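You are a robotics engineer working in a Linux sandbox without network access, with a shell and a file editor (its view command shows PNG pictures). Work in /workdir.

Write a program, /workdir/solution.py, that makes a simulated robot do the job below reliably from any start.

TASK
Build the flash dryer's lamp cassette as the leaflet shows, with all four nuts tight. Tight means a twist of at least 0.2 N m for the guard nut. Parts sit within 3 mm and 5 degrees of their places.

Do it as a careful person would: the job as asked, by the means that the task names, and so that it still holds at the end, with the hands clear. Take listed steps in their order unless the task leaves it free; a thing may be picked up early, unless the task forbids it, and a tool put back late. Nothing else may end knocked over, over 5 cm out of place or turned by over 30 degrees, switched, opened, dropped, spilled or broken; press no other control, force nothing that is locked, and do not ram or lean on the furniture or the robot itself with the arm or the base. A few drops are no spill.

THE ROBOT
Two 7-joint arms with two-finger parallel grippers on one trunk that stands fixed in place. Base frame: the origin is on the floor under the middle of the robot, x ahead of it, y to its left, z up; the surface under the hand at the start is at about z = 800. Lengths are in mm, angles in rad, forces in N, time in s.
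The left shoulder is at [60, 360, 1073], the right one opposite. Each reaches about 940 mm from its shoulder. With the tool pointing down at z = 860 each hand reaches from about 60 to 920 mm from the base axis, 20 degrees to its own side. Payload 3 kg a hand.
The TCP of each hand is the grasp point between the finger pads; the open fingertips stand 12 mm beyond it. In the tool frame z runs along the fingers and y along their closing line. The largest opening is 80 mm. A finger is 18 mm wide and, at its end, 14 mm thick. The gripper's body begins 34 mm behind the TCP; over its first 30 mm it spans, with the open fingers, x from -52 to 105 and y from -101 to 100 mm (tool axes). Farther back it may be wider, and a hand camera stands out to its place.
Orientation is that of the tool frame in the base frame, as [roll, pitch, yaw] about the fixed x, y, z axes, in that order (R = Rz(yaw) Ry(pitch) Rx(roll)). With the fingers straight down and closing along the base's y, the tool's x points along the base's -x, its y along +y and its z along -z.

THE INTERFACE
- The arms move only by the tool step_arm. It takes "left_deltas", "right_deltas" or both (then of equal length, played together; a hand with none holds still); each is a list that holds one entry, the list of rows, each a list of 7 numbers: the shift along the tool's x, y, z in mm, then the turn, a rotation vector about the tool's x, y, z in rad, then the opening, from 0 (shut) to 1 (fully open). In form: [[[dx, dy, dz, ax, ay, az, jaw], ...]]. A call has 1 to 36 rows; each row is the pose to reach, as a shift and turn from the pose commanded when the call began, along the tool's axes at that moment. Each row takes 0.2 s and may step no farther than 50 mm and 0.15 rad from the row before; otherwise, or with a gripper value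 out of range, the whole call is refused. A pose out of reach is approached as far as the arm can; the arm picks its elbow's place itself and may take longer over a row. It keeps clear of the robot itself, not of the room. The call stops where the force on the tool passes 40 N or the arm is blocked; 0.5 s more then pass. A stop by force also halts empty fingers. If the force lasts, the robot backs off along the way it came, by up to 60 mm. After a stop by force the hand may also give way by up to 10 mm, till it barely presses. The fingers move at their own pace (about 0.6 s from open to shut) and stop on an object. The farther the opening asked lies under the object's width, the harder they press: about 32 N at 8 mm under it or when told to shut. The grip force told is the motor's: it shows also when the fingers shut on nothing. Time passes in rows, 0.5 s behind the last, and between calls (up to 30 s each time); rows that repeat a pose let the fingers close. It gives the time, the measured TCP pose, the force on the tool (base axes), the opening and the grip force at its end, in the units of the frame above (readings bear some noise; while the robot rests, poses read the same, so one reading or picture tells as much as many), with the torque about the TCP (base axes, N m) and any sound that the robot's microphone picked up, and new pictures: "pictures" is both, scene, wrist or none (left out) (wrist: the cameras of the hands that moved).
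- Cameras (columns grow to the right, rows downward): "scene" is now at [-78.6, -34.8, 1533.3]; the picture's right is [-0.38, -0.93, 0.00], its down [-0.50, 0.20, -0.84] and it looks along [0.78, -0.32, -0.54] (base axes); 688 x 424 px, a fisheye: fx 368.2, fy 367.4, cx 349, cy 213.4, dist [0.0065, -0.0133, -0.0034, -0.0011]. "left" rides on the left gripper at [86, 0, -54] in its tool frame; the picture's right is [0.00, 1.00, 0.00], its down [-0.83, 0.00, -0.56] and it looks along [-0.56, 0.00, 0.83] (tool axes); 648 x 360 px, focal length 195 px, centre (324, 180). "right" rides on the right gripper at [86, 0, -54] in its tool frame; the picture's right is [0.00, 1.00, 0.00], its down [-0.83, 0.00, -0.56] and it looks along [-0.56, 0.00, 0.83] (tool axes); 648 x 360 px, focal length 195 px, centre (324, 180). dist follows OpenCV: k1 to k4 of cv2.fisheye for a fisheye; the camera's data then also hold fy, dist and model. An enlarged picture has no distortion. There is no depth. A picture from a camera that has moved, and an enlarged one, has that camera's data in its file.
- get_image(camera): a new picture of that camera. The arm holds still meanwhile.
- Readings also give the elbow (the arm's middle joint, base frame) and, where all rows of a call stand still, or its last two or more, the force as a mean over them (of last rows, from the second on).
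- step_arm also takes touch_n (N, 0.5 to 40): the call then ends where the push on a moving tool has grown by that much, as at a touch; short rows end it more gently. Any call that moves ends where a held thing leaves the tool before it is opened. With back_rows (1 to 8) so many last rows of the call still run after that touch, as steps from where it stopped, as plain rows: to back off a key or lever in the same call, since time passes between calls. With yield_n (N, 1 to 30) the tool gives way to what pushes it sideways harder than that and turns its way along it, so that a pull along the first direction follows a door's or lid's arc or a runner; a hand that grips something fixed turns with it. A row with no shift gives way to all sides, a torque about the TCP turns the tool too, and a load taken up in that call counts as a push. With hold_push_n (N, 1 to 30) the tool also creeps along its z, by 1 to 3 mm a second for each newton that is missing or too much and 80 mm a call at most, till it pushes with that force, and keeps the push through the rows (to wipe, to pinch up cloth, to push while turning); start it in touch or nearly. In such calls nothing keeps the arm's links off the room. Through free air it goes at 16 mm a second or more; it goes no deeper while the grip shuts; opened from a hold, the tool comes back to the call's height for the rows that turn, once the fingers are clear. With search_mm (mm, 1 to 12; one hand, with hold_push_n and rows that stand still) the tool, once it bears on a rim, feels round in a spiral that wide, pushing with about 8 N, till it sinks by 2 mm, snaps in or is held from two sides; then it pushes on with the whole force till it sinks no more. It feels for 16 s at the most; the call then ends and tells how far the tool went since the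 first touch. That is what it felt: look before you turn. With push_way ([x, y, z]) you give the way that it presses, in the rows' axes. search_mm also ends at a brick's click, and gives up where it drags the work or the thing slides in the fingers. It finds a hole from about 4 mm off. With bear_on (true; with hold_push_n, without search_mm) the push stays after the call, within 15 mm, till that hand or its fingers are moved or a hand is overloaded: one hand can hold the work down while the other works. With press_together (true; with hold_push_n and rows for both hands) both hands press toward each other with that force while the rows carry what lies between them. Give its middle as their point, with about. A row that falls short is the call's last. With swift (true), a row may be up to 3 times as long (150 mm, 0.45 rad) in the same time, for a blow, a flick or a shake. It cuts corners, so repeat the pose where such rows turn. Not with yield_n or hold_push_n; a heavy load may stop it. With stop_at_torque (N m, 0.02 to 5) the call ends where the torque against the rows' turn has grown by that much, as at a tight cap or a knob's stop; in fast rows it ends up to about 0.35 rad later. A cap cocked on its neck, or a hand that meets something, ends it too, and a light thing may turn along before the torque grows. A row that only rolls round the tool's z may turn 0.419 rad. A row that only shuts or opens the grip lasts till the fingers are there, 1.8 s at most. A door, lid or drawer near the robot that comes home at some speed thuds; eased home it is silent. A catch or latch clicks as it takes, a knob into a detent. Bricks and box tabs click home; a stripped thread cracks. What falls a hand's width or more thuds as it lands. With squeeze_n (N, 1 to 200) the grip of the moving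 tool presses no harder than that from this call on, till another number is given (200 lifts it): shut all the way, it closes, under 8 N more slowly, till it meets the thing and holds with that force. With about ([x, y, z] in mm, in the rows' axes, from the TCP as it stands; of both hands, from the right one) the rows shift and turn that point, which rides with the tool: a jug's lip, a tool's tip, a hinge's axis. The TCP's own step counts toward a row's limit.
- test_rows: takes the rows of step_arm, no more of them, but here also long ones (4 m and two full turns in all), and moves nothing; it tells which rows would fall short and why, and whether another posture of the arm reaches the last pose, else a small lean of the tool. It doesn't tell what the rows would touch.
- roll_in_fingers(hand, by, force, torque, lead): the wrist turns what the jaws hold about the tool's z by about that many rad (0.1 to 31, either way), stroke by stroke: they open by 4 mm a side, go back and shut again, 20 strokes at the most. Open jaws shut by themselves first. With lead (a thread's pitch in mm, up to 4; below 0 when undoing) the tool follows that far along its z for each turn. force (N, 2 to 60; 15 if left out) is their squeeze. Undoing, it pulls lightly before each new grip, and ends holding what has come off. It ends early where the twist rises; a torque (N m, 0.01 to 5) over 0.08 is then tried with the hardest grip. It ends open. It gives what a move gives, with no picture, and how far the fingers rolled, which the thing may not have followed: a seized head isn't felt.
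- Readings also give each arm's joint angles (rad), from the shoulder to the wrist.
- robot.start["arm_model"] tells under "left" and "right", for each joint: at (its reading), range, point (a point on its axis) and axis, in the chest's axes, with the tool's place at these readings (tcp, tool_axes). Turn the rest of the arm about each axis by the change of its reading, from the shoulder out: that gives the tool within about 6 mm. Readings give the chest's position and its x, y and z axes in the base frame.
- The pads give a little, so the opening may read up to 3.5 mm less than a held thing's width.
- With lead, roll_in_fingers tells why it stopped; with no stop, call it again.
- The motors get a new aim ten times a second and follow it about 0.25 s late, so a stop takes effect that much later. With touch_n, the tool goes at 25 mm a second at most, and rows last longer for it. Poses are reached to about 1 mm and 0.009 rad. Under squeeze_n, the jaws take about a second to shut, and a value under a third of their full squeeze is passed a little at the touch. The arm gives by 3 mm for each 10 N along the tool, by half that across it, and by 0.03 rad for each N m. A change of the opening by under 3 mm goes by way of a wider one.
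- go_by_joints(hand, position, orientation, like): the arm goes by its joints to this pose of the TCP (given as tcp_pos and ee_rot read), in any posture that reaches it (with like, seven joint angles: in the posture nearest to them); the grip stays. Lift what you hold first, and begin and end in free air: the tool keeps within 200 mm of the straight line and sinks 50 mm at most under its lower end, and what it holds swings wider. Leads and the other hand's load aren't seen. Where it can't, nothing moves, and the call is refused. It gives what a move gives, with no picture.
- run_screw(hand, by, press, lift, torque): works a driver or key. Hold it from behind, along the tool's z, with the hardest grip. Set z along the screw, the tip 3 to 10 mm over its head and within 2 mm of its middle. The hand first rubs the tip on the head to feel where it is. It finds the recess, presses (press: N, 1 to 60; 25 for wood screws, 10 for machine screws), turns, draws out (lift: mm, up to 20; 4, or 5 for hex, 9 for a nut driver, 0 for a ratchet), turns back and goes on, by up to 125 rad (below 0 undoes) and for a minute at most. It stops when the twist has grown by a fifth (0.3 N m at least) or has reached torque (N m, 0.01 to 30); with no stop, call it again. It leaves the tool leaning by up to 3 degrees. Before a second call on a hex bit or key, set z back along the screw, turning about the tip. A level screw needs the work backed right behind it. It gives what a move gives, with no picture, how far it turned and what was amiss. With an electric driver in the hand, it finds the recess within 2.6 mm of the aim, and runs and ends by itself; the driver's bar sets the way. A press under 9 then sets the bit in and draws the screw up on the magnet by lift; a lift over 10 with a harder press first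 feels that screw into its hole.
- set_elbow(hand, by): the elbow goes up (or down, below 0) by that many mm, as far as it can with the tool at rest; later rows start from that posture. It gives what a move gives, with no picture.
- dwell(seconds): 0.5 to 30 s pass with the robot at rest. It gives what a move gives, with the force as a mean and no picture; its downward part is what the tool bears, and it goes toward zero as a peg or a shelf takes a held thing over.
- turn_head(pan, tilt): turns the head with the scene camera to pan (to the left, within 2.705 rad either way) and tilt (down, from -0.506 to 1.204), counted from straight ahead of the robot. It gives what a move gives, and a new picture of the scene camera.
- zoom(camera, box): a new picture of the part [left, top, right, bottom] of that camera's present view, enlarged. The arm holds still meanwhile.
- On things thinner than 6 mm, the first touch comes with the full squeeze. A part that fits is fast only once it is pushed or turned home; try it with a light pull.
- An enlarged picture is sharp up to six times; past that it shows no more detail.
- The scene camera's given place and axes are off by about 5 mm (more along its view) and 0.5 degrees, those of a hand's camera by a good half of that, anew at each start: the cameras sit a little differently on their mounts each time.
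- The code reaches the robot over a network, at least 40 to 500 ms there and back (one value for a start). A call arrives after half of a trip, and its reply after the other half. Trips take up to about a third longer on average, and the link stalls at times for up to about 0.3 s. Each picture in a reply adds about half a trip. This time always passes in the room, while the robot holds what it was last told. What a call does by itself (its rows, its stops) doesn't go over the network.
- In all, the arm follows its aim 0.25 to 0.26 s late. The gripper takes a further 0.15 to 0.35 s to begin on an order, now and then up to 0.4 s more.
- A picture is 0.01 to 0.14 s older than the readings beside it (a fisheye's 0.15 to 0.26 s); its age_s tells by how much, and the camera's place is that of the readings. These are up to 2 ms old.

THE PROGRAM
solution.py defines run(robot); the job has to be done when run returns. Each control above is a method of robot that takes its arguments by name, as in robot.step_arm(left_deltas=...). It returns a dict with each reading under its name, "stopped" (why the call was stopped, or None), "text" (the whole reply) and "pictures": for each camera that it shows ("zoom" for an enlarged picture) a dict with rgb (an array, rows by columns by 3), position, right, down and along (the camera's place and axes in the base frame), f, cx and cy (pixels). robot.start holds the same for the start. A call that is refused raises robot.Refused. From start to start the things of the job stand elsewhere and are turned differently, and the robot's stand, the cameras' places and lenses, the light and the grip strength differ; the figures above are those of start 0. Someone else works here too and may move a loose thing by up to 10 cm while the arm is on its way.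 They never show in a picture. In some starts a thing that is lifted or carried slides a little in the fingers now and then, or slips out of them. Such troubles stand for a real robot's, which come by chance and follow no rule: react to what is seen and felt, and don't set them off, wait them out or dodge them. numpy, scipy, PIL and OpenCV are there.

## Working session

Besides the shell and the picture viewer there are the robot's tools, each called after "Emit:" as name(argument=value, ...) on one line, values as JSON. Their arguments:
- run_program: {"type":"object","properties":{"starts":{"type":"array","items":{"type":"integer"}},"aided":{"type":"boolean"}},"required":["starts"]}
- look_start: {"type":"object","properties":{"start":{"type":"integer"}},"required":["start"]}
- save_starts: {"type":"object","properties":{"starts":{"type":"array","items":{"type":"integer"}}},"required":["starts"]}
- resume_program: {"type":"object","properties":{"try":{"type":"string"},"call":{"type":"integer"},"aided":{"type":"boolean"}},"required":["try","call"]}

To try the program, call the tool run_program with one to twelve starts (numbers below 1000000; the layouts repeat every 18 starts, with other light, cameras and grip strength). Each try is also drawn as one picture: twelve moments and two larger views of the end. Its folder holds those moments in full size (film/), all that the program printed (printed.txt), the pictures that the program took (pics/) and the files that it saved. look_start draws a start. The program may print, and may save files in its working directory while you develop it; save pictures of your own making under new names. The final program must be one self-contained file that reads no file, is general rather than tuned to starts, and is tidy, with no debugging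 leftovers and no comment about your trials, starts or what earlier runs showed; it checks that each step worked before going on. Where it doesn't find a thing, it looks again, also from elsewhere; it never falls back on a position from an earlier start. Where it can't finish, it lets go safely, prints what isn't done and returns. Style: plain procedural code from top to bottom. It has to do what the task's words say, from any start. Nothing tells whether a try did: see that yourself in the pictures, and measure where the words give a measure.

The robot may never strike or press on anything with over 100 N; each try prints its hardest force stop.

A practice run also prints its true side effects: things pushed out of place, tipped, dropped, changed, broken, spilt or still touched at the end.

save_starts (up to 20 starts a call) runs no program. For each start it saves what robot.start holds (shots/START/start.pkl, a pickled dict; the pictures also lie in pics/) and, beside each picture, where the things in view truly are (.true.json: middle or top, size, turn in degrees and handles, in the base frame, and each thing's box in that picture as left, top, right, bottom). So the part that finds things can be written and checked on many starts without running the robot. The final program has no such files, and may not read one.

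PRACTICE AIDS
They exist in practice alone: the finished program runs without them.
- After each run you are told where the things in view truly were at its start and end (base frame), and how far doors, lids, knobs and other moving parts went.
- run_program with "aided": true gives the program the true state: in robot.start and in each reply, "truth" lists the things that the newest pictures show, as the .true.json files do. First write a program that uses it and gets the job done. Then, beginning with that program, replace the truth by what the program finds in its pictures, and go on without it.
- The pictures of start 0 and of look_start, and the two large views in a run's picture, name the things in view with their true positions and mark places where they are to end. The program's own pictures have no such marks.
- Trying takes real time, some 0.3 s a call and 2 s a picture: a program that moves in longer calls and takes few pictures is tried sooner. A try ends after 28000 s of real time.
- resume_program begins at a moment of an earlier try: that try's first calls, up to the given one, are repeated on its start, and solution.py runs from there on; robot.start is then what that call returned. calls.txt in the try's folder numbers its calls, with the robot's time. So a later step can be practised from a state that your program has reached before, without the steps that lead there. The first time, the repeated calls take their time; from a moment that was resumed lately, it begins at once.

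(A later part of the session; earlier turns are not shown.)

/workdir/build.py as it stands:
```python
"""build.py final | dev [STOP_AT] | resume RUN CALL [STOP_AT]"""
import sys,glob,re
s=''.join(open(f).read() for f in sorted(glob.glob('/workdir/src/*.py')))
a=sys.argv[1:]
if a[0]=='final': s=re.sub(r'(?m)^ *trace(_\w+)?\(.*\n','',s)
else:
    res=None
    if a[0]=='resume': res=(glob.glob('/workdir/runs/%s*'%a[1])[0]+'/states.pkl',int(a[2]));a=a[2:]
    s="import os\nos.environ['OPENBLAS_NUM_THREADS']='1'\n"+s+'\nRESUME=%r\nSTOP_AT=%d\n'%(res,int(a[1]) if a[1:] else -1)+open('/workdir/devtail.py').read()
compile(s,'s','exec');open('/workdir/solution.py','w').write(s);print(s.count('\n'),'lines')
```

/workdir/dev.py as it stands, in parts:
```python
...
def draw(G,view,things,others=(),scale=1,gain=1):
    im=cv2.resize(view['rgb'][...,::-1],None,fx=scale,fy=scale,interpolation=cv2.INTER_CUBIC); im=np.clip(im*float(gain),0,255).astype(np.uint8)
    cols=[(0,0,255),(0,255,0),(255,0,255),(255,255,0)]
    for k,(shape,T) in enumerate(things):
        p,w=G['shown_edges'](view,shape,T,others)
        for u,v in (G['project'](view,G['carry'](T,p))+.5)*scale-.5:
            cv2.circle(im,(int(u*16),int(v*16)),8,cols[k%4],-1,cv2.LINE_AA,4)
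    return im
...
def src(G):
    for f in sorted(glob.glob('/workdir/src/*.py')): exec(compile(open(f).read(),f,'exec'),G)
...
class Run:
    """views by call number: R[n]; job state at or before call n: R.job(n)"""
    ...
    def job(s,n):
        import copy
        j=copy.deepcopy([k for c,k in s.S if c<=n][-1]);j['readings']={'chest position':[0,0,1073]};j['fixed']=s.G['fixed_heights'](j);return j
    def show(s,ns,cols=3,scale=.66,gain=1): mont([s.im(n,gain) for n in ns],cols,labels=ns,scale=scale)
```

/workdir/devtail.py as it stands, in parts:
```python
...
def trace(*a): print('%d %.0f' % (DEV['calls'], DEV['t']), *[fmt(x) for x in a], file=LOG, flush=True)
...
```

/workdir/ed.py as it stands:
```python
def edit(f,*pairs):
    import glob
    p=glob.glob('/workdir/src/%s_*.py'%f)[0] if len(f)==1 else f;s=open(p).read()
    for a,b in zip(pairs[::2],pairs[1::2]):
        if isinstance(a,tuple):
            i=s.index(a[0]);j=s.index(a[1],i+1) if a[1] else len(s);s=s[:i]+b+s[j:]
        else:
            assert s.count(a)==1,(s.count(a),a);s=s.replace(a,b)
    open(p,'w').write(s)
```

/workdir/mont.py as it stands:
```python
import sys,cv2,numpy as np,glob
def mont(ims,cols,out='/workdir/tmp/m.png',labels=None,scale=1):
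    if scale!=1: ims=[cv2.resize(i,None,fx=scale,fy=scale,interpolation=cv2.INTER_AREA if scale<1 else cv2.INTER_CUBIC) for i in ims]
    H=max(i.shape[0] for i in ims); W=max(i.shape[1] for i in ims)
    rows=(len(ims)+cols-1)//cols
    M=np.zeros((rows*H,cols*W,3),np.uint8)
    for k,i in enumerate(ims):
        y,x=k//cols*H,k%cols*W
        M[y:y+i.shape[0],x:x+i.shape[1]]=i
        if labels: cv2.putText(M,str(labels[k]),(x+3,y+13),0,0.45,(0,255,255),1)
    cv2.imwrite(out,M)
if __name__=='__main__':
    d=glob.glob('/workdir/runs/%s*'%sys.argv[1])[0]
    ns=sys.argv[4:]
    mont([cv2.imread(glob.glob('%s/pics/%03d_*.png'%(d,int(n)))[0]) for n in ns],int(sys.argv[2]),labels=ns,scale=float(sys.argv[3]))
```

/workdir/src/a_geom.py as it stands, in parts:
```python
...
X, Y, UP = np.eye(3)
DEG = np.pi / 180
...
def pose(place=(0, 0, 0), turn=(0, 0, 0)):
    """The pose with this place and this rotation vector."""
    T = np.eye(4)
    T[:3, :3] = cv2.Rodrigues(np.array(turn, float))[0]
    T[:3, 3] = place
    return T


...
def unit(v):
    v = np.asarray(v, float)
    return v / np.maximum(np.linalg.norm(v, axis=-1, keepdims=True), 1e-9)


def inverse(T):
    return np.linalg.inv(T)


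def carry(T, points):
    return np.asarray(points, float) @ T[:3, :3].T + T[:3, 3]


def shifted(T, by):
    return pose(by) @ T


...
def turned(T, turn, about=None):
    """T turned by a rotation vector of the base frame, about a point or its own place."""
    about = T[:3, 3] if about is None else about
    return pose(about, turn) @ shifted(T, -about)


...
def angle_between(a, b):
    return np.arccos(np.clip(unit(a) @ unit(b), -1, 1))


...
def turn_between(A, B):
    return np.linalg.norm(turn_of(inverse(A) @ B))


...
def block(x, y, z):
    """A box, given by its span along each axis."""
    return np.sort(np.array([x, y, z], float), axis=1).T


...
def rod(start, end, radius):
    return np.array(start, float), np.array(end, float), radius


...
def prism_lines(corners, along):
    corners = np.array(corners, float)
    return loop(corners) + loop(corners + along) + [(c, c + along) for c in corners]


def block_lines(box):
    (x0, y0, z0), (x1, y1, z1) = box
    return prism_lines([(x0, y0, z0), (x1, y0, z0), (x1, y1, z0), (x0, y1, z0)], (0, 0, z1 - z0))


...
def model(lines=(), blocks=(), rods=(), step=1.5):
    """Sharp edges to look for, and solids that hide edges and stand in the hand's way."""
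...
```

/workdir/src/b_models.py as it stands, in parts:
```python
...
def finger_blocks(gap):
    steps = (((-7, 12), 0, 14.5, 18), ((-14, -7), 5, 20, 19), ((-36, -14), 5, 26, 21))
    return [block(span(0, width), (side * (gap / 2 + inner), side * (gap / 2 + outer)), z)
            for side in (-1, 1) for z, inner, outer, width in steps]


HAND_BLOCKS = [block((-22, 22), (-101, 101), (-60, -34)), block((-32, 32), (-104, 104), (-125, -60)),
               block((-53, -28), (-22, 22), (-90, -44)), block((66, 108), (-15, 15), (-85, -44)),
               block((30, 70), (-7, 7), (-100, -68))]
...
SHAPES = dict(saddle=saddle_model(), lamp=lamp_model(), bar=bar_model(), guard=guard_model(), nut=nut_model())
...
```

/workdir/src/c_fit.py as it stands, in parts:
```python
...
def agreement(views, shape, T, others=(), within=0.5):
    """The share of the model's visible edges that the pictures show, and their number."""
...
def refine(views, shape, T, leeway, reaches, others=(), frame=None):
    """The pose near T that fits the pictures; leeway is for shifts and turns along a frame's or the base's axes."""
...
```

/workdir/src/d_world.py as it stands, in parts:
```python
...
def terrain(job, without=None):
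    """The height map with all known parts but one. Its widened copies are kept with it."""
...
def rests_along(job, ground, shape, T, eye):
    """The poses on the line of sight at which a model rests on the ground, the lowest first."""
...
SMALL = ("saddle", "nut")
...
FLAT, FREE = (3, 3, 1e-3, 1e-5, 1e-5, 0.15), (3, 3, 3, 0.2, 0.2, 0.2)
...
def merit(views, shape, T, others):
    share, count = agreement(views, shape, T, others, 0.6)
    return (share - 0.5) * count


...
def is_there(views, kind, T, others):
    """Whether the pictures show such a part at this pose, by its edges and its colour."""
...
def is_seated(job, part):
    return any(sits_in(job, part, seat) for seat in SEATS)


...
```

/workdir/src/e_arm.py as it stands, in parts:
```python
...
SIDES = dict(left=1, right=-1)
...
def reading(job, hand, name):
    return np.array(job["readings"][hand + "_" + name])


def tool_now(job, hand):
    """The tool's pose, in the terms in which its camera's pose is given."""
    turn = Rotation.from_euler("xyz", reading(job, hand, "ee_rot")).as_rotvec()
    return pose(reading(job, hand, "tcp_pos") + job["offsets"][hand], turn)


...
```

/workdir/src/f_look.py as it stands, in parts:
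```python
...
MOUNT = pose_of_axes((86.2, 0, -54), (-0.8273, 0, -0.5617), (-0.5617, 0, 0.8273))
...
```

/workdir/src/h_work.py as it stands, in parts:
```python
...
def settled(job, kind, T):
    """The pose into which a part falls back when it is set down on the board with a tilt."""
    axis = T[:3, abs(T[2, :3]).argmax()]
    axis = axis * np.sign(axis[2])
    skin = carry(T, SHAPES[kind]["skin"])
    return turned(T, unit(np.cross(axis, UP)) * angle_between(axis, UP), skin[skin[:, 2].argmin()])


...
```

View /workdir/tmp/m.png

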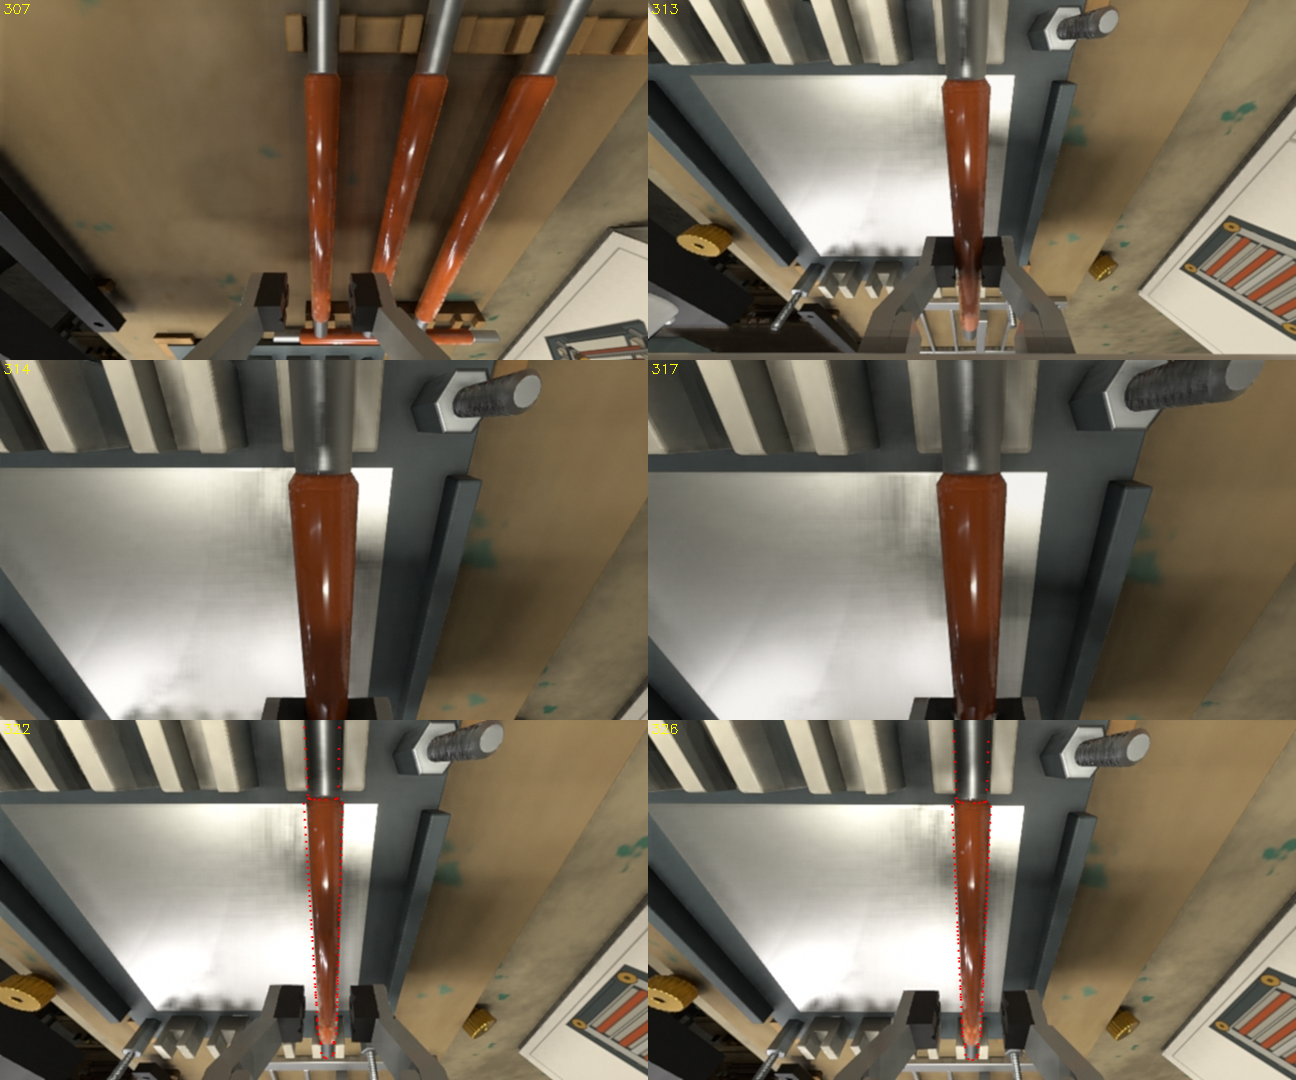

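```bash
cd /workdir && python3 - <<'E'
from dev import *
src(globals())
R=Run(globals(),'014_start3')
R.show([n for n in R.V if 40<n<57][:4],2,1)
E
```

```text
(no output)
```

View /workdir/tmp/m.png

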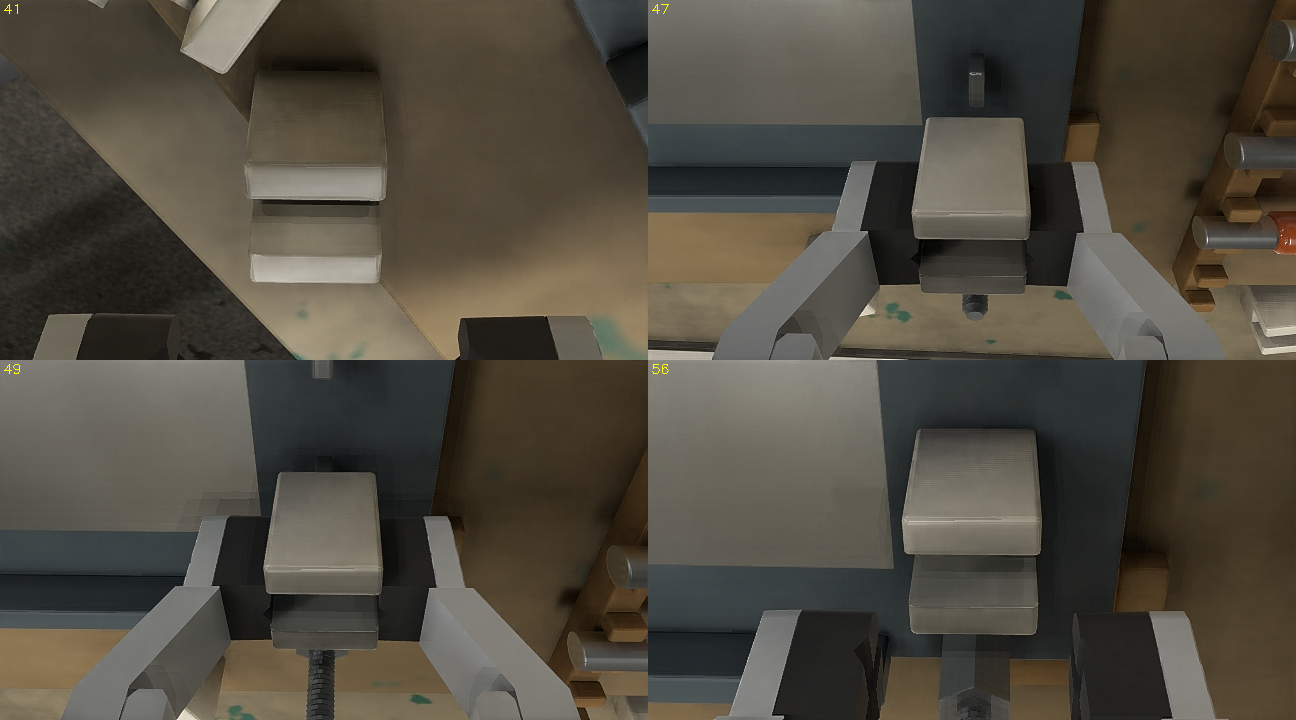

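```bash
cd /workdir && python3 - <<'E'
from ed import edit
edit('b',('    """The groove runs along x','    lines += block_lines(block((-2.4'),'''    """The groove runs along x; the slot for the tab lies across it, underneath. The edges are rounded off."""
    edge = 11.7
    profile = [(-edge, -edge), (edge, -edge), (edge, edge), (5.5, edge), (5.4, 0.8), (-5.4, 0.8), (-5.5, edge),
               (-edge, edge)]
    lines = prism_lines([(-9.9, y, z) for y, z in profile], (19.8, 0, 0))
''','rod(-76 * X, 76 * X, 6.5)','rod(-76 * X, 76 * X, 6.4)')
E
python3 t15.py | cut -c1-50
```

```text
014_start0 ('saddle', 'left') 30 [ 0.5   0.12 -0. 
014_start0 ('saddle', 'right') 4 [ 0.48  0.09 -0.1
014_start0 ('lamp', 'left') 18 [-0.06 -0.02  0.6  
014_start3 ('saddle', 'left') 14 [ 0.57  0.13 -0. 
014_start3 ('saddle', 'right') 26 [ 0.79  0.14 -0.
014_start3 ('lamp', 'left') 13 [-0.59 -0.08 -0.1  
014_start13 ('saddle', 'left') 27 [ 0.69  0.15 -0.
014_start13 ('lamp', 'left') 30 [-0.23 -0.04  0.67
```

```bash
cd /workdir && python3 - <<'E'
from ed import edit
edit('b','[(-9.9, y, z) for y, z in profile], (19.8, 0, 0)','[(-10, y, z) for y, z in profile], (20, 0, 0)')
edit('a','def distance(A, B):','''def righting(T):
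    """The least turn that sets one of a pose's axes upright."""
    axis = T[:3, abs(T[2, :3]).argmax()]
    axis = axis * np.sign(axis[2])
    return unit(np.cross(axis, UP)) * angle_between(axis, UP)


def distance(A, B):''')
edit('h',('def settled','def set_aside'),'''def settled(kind, T):
    """The pose into which a part falls back when it is set down on the board with a tilt."""
    skin = carry(T, SHAPES[kind]["skin"])
    return turned(T, righting(T), skin[skin[:, 2].argmin()])


''','settled(job, part["kind"], place)','settled(part["kind"], place)')
edit('e',('def tool_now','def steps'),'''def tool_now(job, hand):
    return pose(reading(job, hand, "tcp_pos"), Rotation.from_euler("xyz", reading(job, hand, "ee_rot")).as_rotvec())


''')
edit('f',('    if camera in SIDES:\n        view["tool"]','    trace_view'),'''    if camera in SIDES:
        job["offsets"][camera].append((tool_now(job, camera) @ MOUNT - view["pose"])[:3, 3])
        view["pose"] = shifted(view["pose"], np.mean(job["offsets"][camera][-12:], axis=0))
        view["tool"] = view["pose"] @ inverse(MOUNT)
        own = finger_blocks(reading(job, camera, "finger_gap") - 1) + HAND_BLOCKS[:1]
        view["fingers"] = [(model(blocks=own), view["tool"])]
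''',
'''    trace('  refit',''','''    trace('  free', T)
    rests = rests_along(job, terrain(job, part), shape, turned(T, righting(T)), views[-1]["pose"][:3, 3])
    rest = min(rests, key=lambda rest: distance(rest, T))
    if distance(rest, T) + shape["radius"] * turn_between(rest, T) < (2.5 if kind in SMALL else 6):
        T = refine(views, shape, rest, FLAT, (1.2, 0.8), others)
    trace('  refit',''',
'(1, 1, 0.3, 0.003, 0.003, 0.01)','(1, 1, *FLAT[2:5], 0.01)')
edit('h','"offsets": {hand: np.zeros(3) for hand in SIDES}','"offsets": {hand: [] for hand in SIDES}')
E
python3 t15.py | cut -c1-50; grep -n 'def sits_in' -A8 src/d_world.py; grep -c . runs/014_start3/calls.txt; head -12 runs/014_start3/calls.txt | cut -c1-150
```

```text
014_start0 ('saddle', 'left') 30 [-0.48 -0.07  0.0
014_start0 ('saddle', 'right') 4 [-0.2  -0.07  0.3
014_start0 ('lamp', 'left') 18 [-0.06 -0.02  0.6  
014_start3 ('saddle', 'left') 14 [-0.44 -0.06  0.2
014_start3 ('saddle', 'right') 26 [-0.5  -0.01  0.
014_start3 ('lamp', 'left') 13 [-0.59 -0.08 -0.1  
014_start13 ('saddle', 'left') 27 [-0.3  -0.05  0.
014_start13 ('lamp', 'left') 30 [-0.23 -0.04  0.67
287:def sits_in(job, part, seat):
288-    """Whether a part is in this place. A nut is once it is started on its stud."""
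289-    kind, off = seat[0], inverse(job["bench"] @ seat[1]) @ part["pose"]
290-    if kind != part["kind"] or np.hypot(*off[:2, 3]) > 2.8 or abs(off[2, 3]) > (10 if kind == "nut" else 2.2):
291-        return False
292-    return min(turn_between(off, alike) for alike in SYMMETRIES[kind]) < (8 if kind == "nut" else 4) * DEG
293-
294-
295-def is_seated(job, part):
423
1 2.1 s go_by_joints
2 4.9 s go_by_joints
3 6.2 s turn_head
4 7.6 s dwell
5 7.9 s zoom
6 9.8 s turn_head
7 11.1 s dwell
8 11.4 s zoom
9 17.3 s step_arm
10 17.6 s zoom
11 22.7 s step_arm
12 23.0 s zoom
```

```bash
cd /workdir && python3 - <<'E'
from ed import edit
edit('b','[(-10, y, z) for y, z in profile], (20, 0, 0)','[(-9.95, y, z) for y, z in profile], (19.9, 0, 0)')
edit('f',("    trace('  free', T)","    return is_there(views[-1:]"),'''    trace('  refit', kind, part['pose'], '->', T)
    part["pose"], part["views"] = T, views[-1:]
    if not is_seated(job, part):
        rests = rests_along(job, terrain(job, part), shape, turned(T, righting(T)), views[-1]["pose"][:3, 3])
        rest = min(rests, key=lambda rest: distance(rest, T))
        if distance(rest, T) + shape["radius"] * turn_between(rest, T) < (3 if kind in SMALL else 6):
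            part["pose"] = refine(views, shape, rest, FLAT, (1.2, 0.8), others)
            trace('  rests', part['pose'])
''')
edit('d','''    if kind != part["kind"] or np.hypot(*off[:2, 3]) > 2.8 or abs(off[2, 3]) > (10 if kind == "nut" else 2.2):''',
'''    if kind != part["kind"] or np.hypot(*off[:2, 3]) > 2.8 or abs(off[2, 3]) > dict(saddle=2.2, nut=10).get(kind, 3.5):''')
E
python3 build.py dev
```

```text
1748 lines
```

Emit:
run_program(starts=[0,3,13], aided=true)

```text
start 0: the program ran to its end; ended at 672 s after 354 calls; force stops 0; side effects: none; picture: runs/015_start0/film.png
truly, at the start (base frame, mm): lamp saddle middle [613.0, 317.0, 824.0], turned 0.0 degrees; lamp saddle middle [877.0, 242.0, 812.0], turned -93.0 degrees; lamp saddle middle [519.0, -24.0, 824.0], turned -120.0 degrees; lamp saddle middle [851.0, -9.0, 824.0], turned 154.0 degrees; lamp saddle middle [522.0, 82.0, 824.0], turned 53.0 degrees; lamp saddle middle [684.0, 380.0, 812.0], turned -10.0 degrees; lamp saddle middle [887.0, 296.0, 812.0], turned -88.0 degrees; lamp saddle middle [758.0, 376.0, 812.0], turned 96.0 degrees; quartz lamp middle [716.0, 230.0, 829.0], turned -90.0 degrees; quartz lamp middle [754.0, 230.0, 829.0], turned -90.0 degrees; quartz lamp middle [792.0, 230.0, 829.0], turned -90.0 degrees; quartz lamp middle [774.0, 103.0, 818.0], turned 180.0 degrees; keeper bar middle [547.0, 230.0, 825.0], turned -90.0 degrees; keeper bar middle [547.0, -290.0, 825.0], turned -90.0 degrees; lamp guard middle [745.0, -290.0, 822.0], turned -90.0 degrees; guard nut middle [866.0, -134.0, 811.0], turned -68.0 degrees
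truly, at the end (base frame, mm): lamp saddle middle [694.0, 58.0, 832.0], turned 90.0 degrees; lamp saddle middle [877.0, 242.0, 812.0], turned -93.0 degrees; lamp saddle middle [618.0, 58.0, 832.0], turned 90.0 degrees; lamp saddle middle [693.0, -119.0, 832.0], turned -90.0 degrees; lamp saddle middle [731.0, 58.0, 832.0], turned 90.0 degrees; lamp saddle middle [656.0, 58.0, 832.0], turned 90.0 degrees; lamp saddle middle [732.0, -119.0, 832.0], turned 90.0 degrees; lamp saddle middle [612.0, 145.0, 824.0], turned 30.0 degrees; quartz lamp middle [716.0, 230.0, 829.0], turned -90.0 degrees; quartz lamp middle [754.0, 230.0, 829.0], turned -90.0 degrees; quartz lamp middle [792.0, 230.0, 829.0], turned -90.0 degrees; quartz lamp middle [774.0, 103.0, 819.0], turned 180.0 degrees; keeper bar middle [547.0, 230.0, 825.0], turned -90.0 degrees; keeper bar middle [547.0, -290.0, 825.0], turned -90.0 degrees; lamp guard middle [745.0, -290.0, 822.0], turned -90.0 degrees; guard nut middle [866.0, -134.0, 811.0], turned -68.0 degrees
a saddle slipped out of the fingers
stopped: dev: no progress

start 3: the program ran to its end; ended at 1085 s after 596 calls; force stops 0; side effects: none; picture: runs/015_start3/film.png
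truly, at the start (base frame, mm): lamp saddle middle [667.0, 235.0, 824.0], turned 133.0 degrees; lamp saddle middle [486.0, 235.0, 810.0], turned 139.0 degrees; lamp saddle middle [533.0, 39.0, 824.0], turned 24.0 degrees; lamp saddle middle [875.0, 141.0, 812.0], turned 103.0 degrees; lamp saddle middle [491.0, 108.0, 812.0], turned 0.0 degrees; lamp saddle middle [825.0, -42.0, 824.0], turned 21.0 degrees; lamp saddle middle [525.0, -4.0, 824.0], turned -32.0 degrees; lamp saddle middle [808.0, -173.0, 824.0], turned 12.0 degrees; quartz lamp middle [716.0, 180.0, 829.0], turned -90.0 degrees; quartz lamp middle [754.0, 180.0, 829.0], turned -90.0 degrees; quartz lamp middle [792.0, 180.0, 829.0], turned -90.0 degrees; quartz lamp middle [613.0, 364.0, 806.0], turned 164.0 degrees; keeper bar middle [547.0, 180.0, 825.0], turned -90.0 degrees; keeper bar middle [547.0, -340.0, 825.0], turned -90.0 degrees; lamp guard middle [734.0, -351.0, 822.0], turned -67.0 degrees; guard nut middle [524.0, -94.0, 820.0], turned -71.0 degrees
truly, at the end (base frame, mm): lamp saddle middle [694.0, 8.0, 832.0], turned -90.0 degrees; lamp saddle middle [693.0, -168.0, 832.0], turned -90.0 degrees; lamp saddle middle [656.0, 8.0, 832.0], turned 90.0 degrees; lamp saddle middle [618.0, -168.0, 832.0], turned 90.0 degrees; lamp saddle middle [656.0, -168.0, 832.0], turned -90.0 degrees; lamp saddle middle [732.0, -169.0, 832.0], turned -90.0 degrees; lamp saddle middle [732.0, 8.0, 832.0], turned 90.0 degrees; lamp saddle middle [618.0, 8.0, 832.0], turned 90.0 degrees; quartz lamp middle [732.0, -81.0, 838.0], turned -90.0 degrees; quartz lamp middle [694.0, -81.0, 838.0], turned -90.0 degrees; quartz lamp middle [656.0, -81.0, 838.0], turned -90.0 degrees; quartz lamp middle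 [618.0, -81.0, 838.0], turned 90.0 degrees; keeper bar middle [675.0, 8.0, 849.0], turned 0.0 degrees; keeper bar middle [675.0, -168.0, 849.0], turned -180.0 degrees; lamp guard middle [675.0, -80.0, 864.0], turned -90.0 degrees; guard nut middle [763.0, 8.0, 876.0], turned -148.0 degrees
stopped: no nut can be gripped

start 13: the program ran to its end; ended at 863 s after 375 calls; force stops 0; side effects: none; picture: runs/015_start13/film.png
truly, at the start (base frame, mm): lamp saddle middle [606.0, 137.0, 824.0], turned 9.0 degrees; lamp saddle middle [601.0, 392.0, 812.0], turned 26.0 degrees; lamp saddle middle [625.0, 414.0, 812.0], turned -49.0 degrees; lamp saddle middle [872.0, 258.0, 812.0], turned 131.0 degrees; lamp saddle middle [498.0, 293.0, 817.0], turned -71.0 degrees; lamp saddle middle [671.0, 333.0, 824.0], turned 135.0 degrees; lamp saddle middle [527.0, -121.0, 824.0], turned -91.0 degrees; lamp saddle middle [489.0, 75.0, 810.0], turned -155.0 degrees; quartz lamp middle [716.0, 230.0, 829.0], turned -90.0 degrees; quartz lamp middle [754.0, 230.0, 829.0], turned -90.0 degrees; quartz lamp middle [792.0, 230.0, 829.0], turned -90.0 degrees; quartz lamp middle [830.0, 230.0, 829.0], turned -90.0 degrees; keeper bar middle [547.0, 230.0, 825.0], turned -90.0 degrees; keeper bar middle [547.0, -290.0, 825.0], turned -90.0 degrees; lamp guard middle [745.0, -290.0, 822.0], turned -90.0 degrees; guard nut middle [686.0, -430.0, 812.0], turned 131.0 degrees
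truly, at the end (base frame, mm): lamp saddle middle [607.0, 140.0, 824.0], turned 9.0 degrees; lamp saddle middle [601.0, 392.0, 812.0], turned 26.0 degrees; lamp saddle middle [607.0, 204.0, 824.0], turned -150.0 degrees; lamp saddle middle [872.0, 258.0, 812.0], turned 131.0 degrees; lamp saddle middle [657.0, 61.0, 832.0], turned -91.0 degrees; lamp saddle middle [662.0, 134.0, 824.0], turned 15.0 degrees; lamp saddle middle [528.0, -119.0, 824.0], turned -91.0 degrees; lamp saddle middle [489.0, 75.0, 810.0], turned -155.0 degrees; quartz lamp middle [716.0, 233.0, 829.0], turned -90.0 degrees; quartz lamp middle [754.0, 233.0, 829.0], turned -90.0 degrees; quartz lamp middle [792.0, 233.0, 829.0], turned -90.0 degrees; quartz lamp middle [830.0, 233.0, 829.0], turned -90.0 degrees; keeper bar middle [548.0, 233.0, 825.0], turned -90.0 degrees; keeper bar middle [548.0, -288.0, 825.0], turned -90.0 degrees; lamp guard middle [746.0, -287.0, 822.0], turned -90.0 degrees; guard nut middle [686.0, -429.0, 812.0], turned 126.0 degrees
stopped: dev: no progress
```

```bash
cd /workdir && grep -v 'travel\|there?' runs/015_start13/log.txt | cut -c1-170 | head -90
```

```text
5 9 bench 0.75
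8 13 leaflet (1.00 224) <234.2 -12.0 -16.8 y0.3 t28.4>
16 38 calibrated right (1.86 -0.92 -3.45) (-2.09 3.66 7.10 0.67 0.48 1.24) <675.2 -30.3 819.8 y-0.2 t0.0> ((0.79 852) (0.66 982) (0.85 854) (0.78 939))
26 74 calibrated left (-1.11 -0.43 -7.69) (-1.09 5.89 -0.73 -1.14 -1.74 1.38) <675.1 -30.2 819.9 y0.1 t0.0> ((0.76 868) (0.70 1026) (0.85 871) (0.80 969))
29 84 scene (3.01 0.58 -1.34) (-1.40 -3.80 -4.63 0.42 0.04 0.01) (0.77 1041)
30 84 leaflet (1.00 221) <232.6 -12.2 -16.9 y0.3 t29.1>
30 84 STATE 19 open; real 48 cpu 4
42 107 STATE 19 open; real 81 cpu 16
42 107 PLAN left saddle <670.7 332.6 824.1 y135.8 t0.9> <670.7 332.5 831.1 y45.8 t179.1> 34.00 True 0.06
44 118   refit saddle <670.7 332.6 824.1 y135.8 t0.9> -> <671.7 333.0 823.9 y135.8 t7.0>
44 118   rests <671.0 332.5 823.9 y135.5 t0.0>
46 121   refit saddle <671.0 332.5 823.9 y135.5 t0.0> -> <671.3 332.6 824.3 y135.4 t1.5>
46 121   rests <671.0 332.4 823.9 y135.4 t0.0>
46 121  replan (<671.0 332.4 830.9 y45.4 t180.0> <0.0 0.0 7.0 y90.0 t180.0> 34.00 True 0.06)
48 125   at part (-0.05 0.24 -0.38) (0.10 0.20 -0.30)
50 128   holding 19.80 33.80 (0.60 0.90 -0.20)
50 128  put True <732.0 57.9 831.9 y90.1 t0.0> 0.02
52 134   grip <-0.1 0.0 6.4 y90.0 t180.0> -> <-0.4 -0.1 5.8 y89.9 t179.8> <-0.4 -0.1 5.8 y89.9 t179.8>
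52 134   bench (1.15 -0.04 0.00) 1.87 (0.85 119)
54 136   grip <-0.4 -0.1 5.8 y89.9 t179.8> -> <-1.3 -0.1 8.8 y89.9 t160.6> <-0.4 -0.2 6.3 y89.9 t179.7>
54 136   bench (-0.02 -0.41 0.00) 1.91 (0.65 95)
56 140     ! step_arm touch 2 
56 140   short (0.20 0.17 8.70) (0.00 0.60 0.10)
57 143     ! step_arm left hand out of reach, approached as far as the arm can: row 2 (row 2: the arm is stretched; short by 0.0 mm and 0.0 rad) the left tool went since 
57 143   short (-2.93 -8.96 3.21) (-4.30 -18.70 2.50)
58 145     ! step_arm touch 3 
58 145   short (-2.32 -8.01 3.11) (0.00 0.50 0.20)
59 162     ! step_arm left hand out of reach, approached as far as the arm can: row 2 (row 2: the arm is stretched; short by 0.0 mm and 0.0 rad) the left tool went since 
59 162   short (-0.66 -7.43 2.80) (0.40 -3.90 6.30)
60 164     ! step_arm touch 2 
60 164   short (-0.87 -7.43 2.90) (0.40 -0.20 1.70)
61 169     ! step_arm left hand out of reach, approached as far as the arm can: row 2 (row 2: the arm is stretched; short by 0.0 mm and 0.0 rad) the left tool went since 
61 169   short (-2.74 -14.90 3.09) (-4.20 -11.20 11.70)
61 169   short (-2.74 -14.90 3.09) (-4.20 -11.20 11.70)
61 169  put True <733.1 57.5 831.9 y-89.9 t0.0> 1.17
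64 179   grip <-1.3 -0.1 8.8 y89.9 t160.6> -> <-1.7 -0.2 9.3 y89.8 t158.9> <-1.7 -0.2 9.3 y89.8 t158.9>
64 179   bench (-1.06 0.25 0.00) 2.07 (0.40 94)
66 181   grip <-1.7 -0.2 9.3 y89.8 t158.9> -> <-1.5 -0.1 9.2 y89.8 t157.9> <-1.5 -0.1 9.2 y89.8 t157.9>
66 181   bench (-0.21 0.09 0.00) 2.06 (0.41 83)
68 184     ! step_arm touch 2 
68 184   short (0.28 0.65 8.86) (-1.00 0.20 -0.30)
69 202     ! step_arm the left tool went since the first touch: [-2.9, -1.6, -1.4]
69 202   short (-2.64 -0.85 7.58) (-1.50 0.20 7.40)
69 202   short (-2.64 -0.85 7.58) (-1.50 0.20 7.40)
69 202  put True <731.8 57.9 831.9 y-89.9 t0.0> 1.43
71 204   grip <-1.5 -0.1 9.2 y89.8 t157.9> -> <-1.2 -0.1 9.0 y89.8 t158.0> <-1.2 -0.1 9.0 y89.8 t158.0>
71 204   bench (0.55 0.19 -0.00) 2.03 (0.37 80)
73 207   grip <-1.2 -0.1 9.0 y89.8 t158.0> -> <-1.0 -0.2 8.9 y89.8 t157.9> <-1.0 -0.2 8.9 y89.8 t157.9>
73 207   bench (-0.11 0.07 0.00) 2.04 (0.43 80)
75 210     ! step_arm touch 3 
75 210   short (-0.40 -0.14 9.25) (-0.70 0.70 0.40)
76 228     ! step_arm the left tool went since the first touch: [0.7, 3.9, -0.1]
76 228   short (0.45 3.92 9.14) (-8.70 1.30 12.00)
76 228   short (0.45 3.92 9.14) (-8.70 1.30 12.00)
76 228  put True <732.3 58.1 831.9 y-89.9 t0.0> 1.44
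78 230   grip <-1.0 -0.2 8.9 y89.8 t157.9> -> <-0.9 -0.2 8.7 y89.9 t157.8> <-0.9 -0.2 8.7 y89.9 t157.8>
78 230   bench (0.45 -0.12 -0.00) 1.91 (0.43 74)
80 232   grip <-0.9 -0.2 8.7 y89.9 t157.8> -> <-0.9 -0.2 8.7 y89.9 t157.6> <-0.9 -0.2 8.7 y89.9 t157.6>
80 232   bench (0.07 -0.05 -0.00) 1.83 (0.41 81)
82 235     ! step_arm touch 2 
82 235   short (0.03 -0.05 9.41) (-0.70 -1.00 0.90)
83 247     ! step_arm the left tool went since the first touch: [-3.7, 4.4, -7.3] stopped in row 2 (left hand): it sank and bears again, or is held from two sides; the co
83 247   short (-4.03 3.99 1.89) (0.00 0.10 1.10)
84 248     ! step_arm touch 2 
84 248   short (-4.03 3.90 2.09) (1.10 -0.30 -0.10)
85 254     ! step_arm the left tool went since the first touch: [0.3, -0.1, -0.8] stopped in row 2 (left hand): it sank and bears again, or is held from two sides; the co
85 254   short (-3.83 3.73 1.39) (1.10 -0.40 -0.10)
86 255     ! step_arm touch 2 
86 255   short (-3.92 3.63 1.69) (0.70 -1.10 0.40)
87 260     ! step_arm the left tool went since the first touch: [-1.3, 0.4, -0.2] stopped in row 2 (left hand): it sank and bears again, or is held from two sides; the co
87 260   short (-5.19 4.08 1.63) (1.00 -0.40 0.20)
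87 260   short (-5.19 4.08 1.63) (1.00 -0.40 0.20)
87 260  put False <606.0 199.8 825.4 y30.3 t7.4> 7.30
89 267   grip <-0.9 -0.2 8.7 y89.9 t157.6> -> <-0.8 -0.2 8.7 y89.9 t158.1> <-0.8 -0.2 8.7 y89.9 t158.1>
89 267   bench (-0.00 0.00 -0.00) 1.83 (0.52 6)
90 270     ! step_arm touch 8 
90 270   aside (1.08 -0.36 -1.22)
93 274   refit saddle <606.7 198.3 823.9 y30.3 t0.0> -> <605.4 202.2 824.7 y30.1 t2.4>
93 274   rests <605.6 201.8 823.9 y30.2 t0.0>
93 274 STATE 19 open; real 333 cpu 19
93 274 PLAN left saddle <605.6 201.8 823.9 y30.2 t0.0> <605.6 201.8 830.9 y120.2 t180.0> 34.00 True 0.02
95 278   refit saddle <605.6 201.8 823.9 y30.2 t0.0> -> <605.5 202.3 824.4 y30.3 t1.5>
95 278   rests <605.7 201.9 823.9 y30.2 t0.0>
97 282   refit saddle <605.7 201.9 823.9 y30.2 t0.0> -> <605.6 202.4 824.6 y30.2 t1.3>
97 282   rests <605.9 202.0 823.9 y30.0 t0.0>
97 282  replan (<605.9 202.0 830.9 y120.0 t180.0> <0.0 0.0 7.0 y90.0 t180.0> 34.00 True 0.02)
99 286   at part (-0.35 -0.24 0.42) (-0.10 0.10 -0.60)
101 289   holding 19.60 34.30 (0.00 0.20 -0.90)
101 289  put True <732.8 57.9 831.9 y90.1 t0.0> 0.02
103 293   grip <0.6 0.0 6.6 y90.0 t180.0> -> <0.4 -0.2 6.8 y90.0 t179.8> <0.4 -0.2 6.8 y90.0 t179.8>
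```

```bash
cd /workdir && cat > t16.py <<'E'
from dev import *
src(globals())
G=globals()
R=Run(G,'015_start13')
ims=[];S=SHAPES['saddle']
for n in (52,54,64):
    v=R[n];tool=v['tool']
    A=tool@pose((-.4,-.2,6.3))@pose(turn=(np.pi,0,0))@pose(turn=90*DEG*UP)
    B=tool@pose((-1.3,-.1,8.8),(0,19.4*DEG,0))@pose(turn=(np.pi,0,0))@pose(turn=90*DEG*UP)
    C=tool@pose((-1.3,-.1,8.8),(0,-19.4*DEG,0))@pose(turn=(np.pi,0,0))@pose(turn=90*DEG*UP)
    B=max((B,C),key=lambda T:merit([v],S,T,()))
    print([(agreement([v],S,T,(),.6),agreement([v],S,T,(),.3)) for T in (A,B)])
    ims+=[draw(G,v,[(S,T)] if T is not None else [],scale=1.5)[60:480,280:700] for T in (None,A,B)]
mont(ims,3,scale=1)
E
python3 t16.py
```

```text
[((np.float32(0.95238096), 42), (np.float32(0.7800073), 42)), ((np.float32(0.9574468), 47), (np.float32(0.78723407), 47))]
[((np.float32(0.9285714), 42), (np.float32(0.9047619), 42)), ((np.float32(0.9361702), 47), (np.float32(0.7446808), 47))]
[((np.float32(0.96071196), 42), (np.float32(0.9285714), 42)), ((np.float32(0.89103085), 47), (np.float32(0.57188195), 47))]
```

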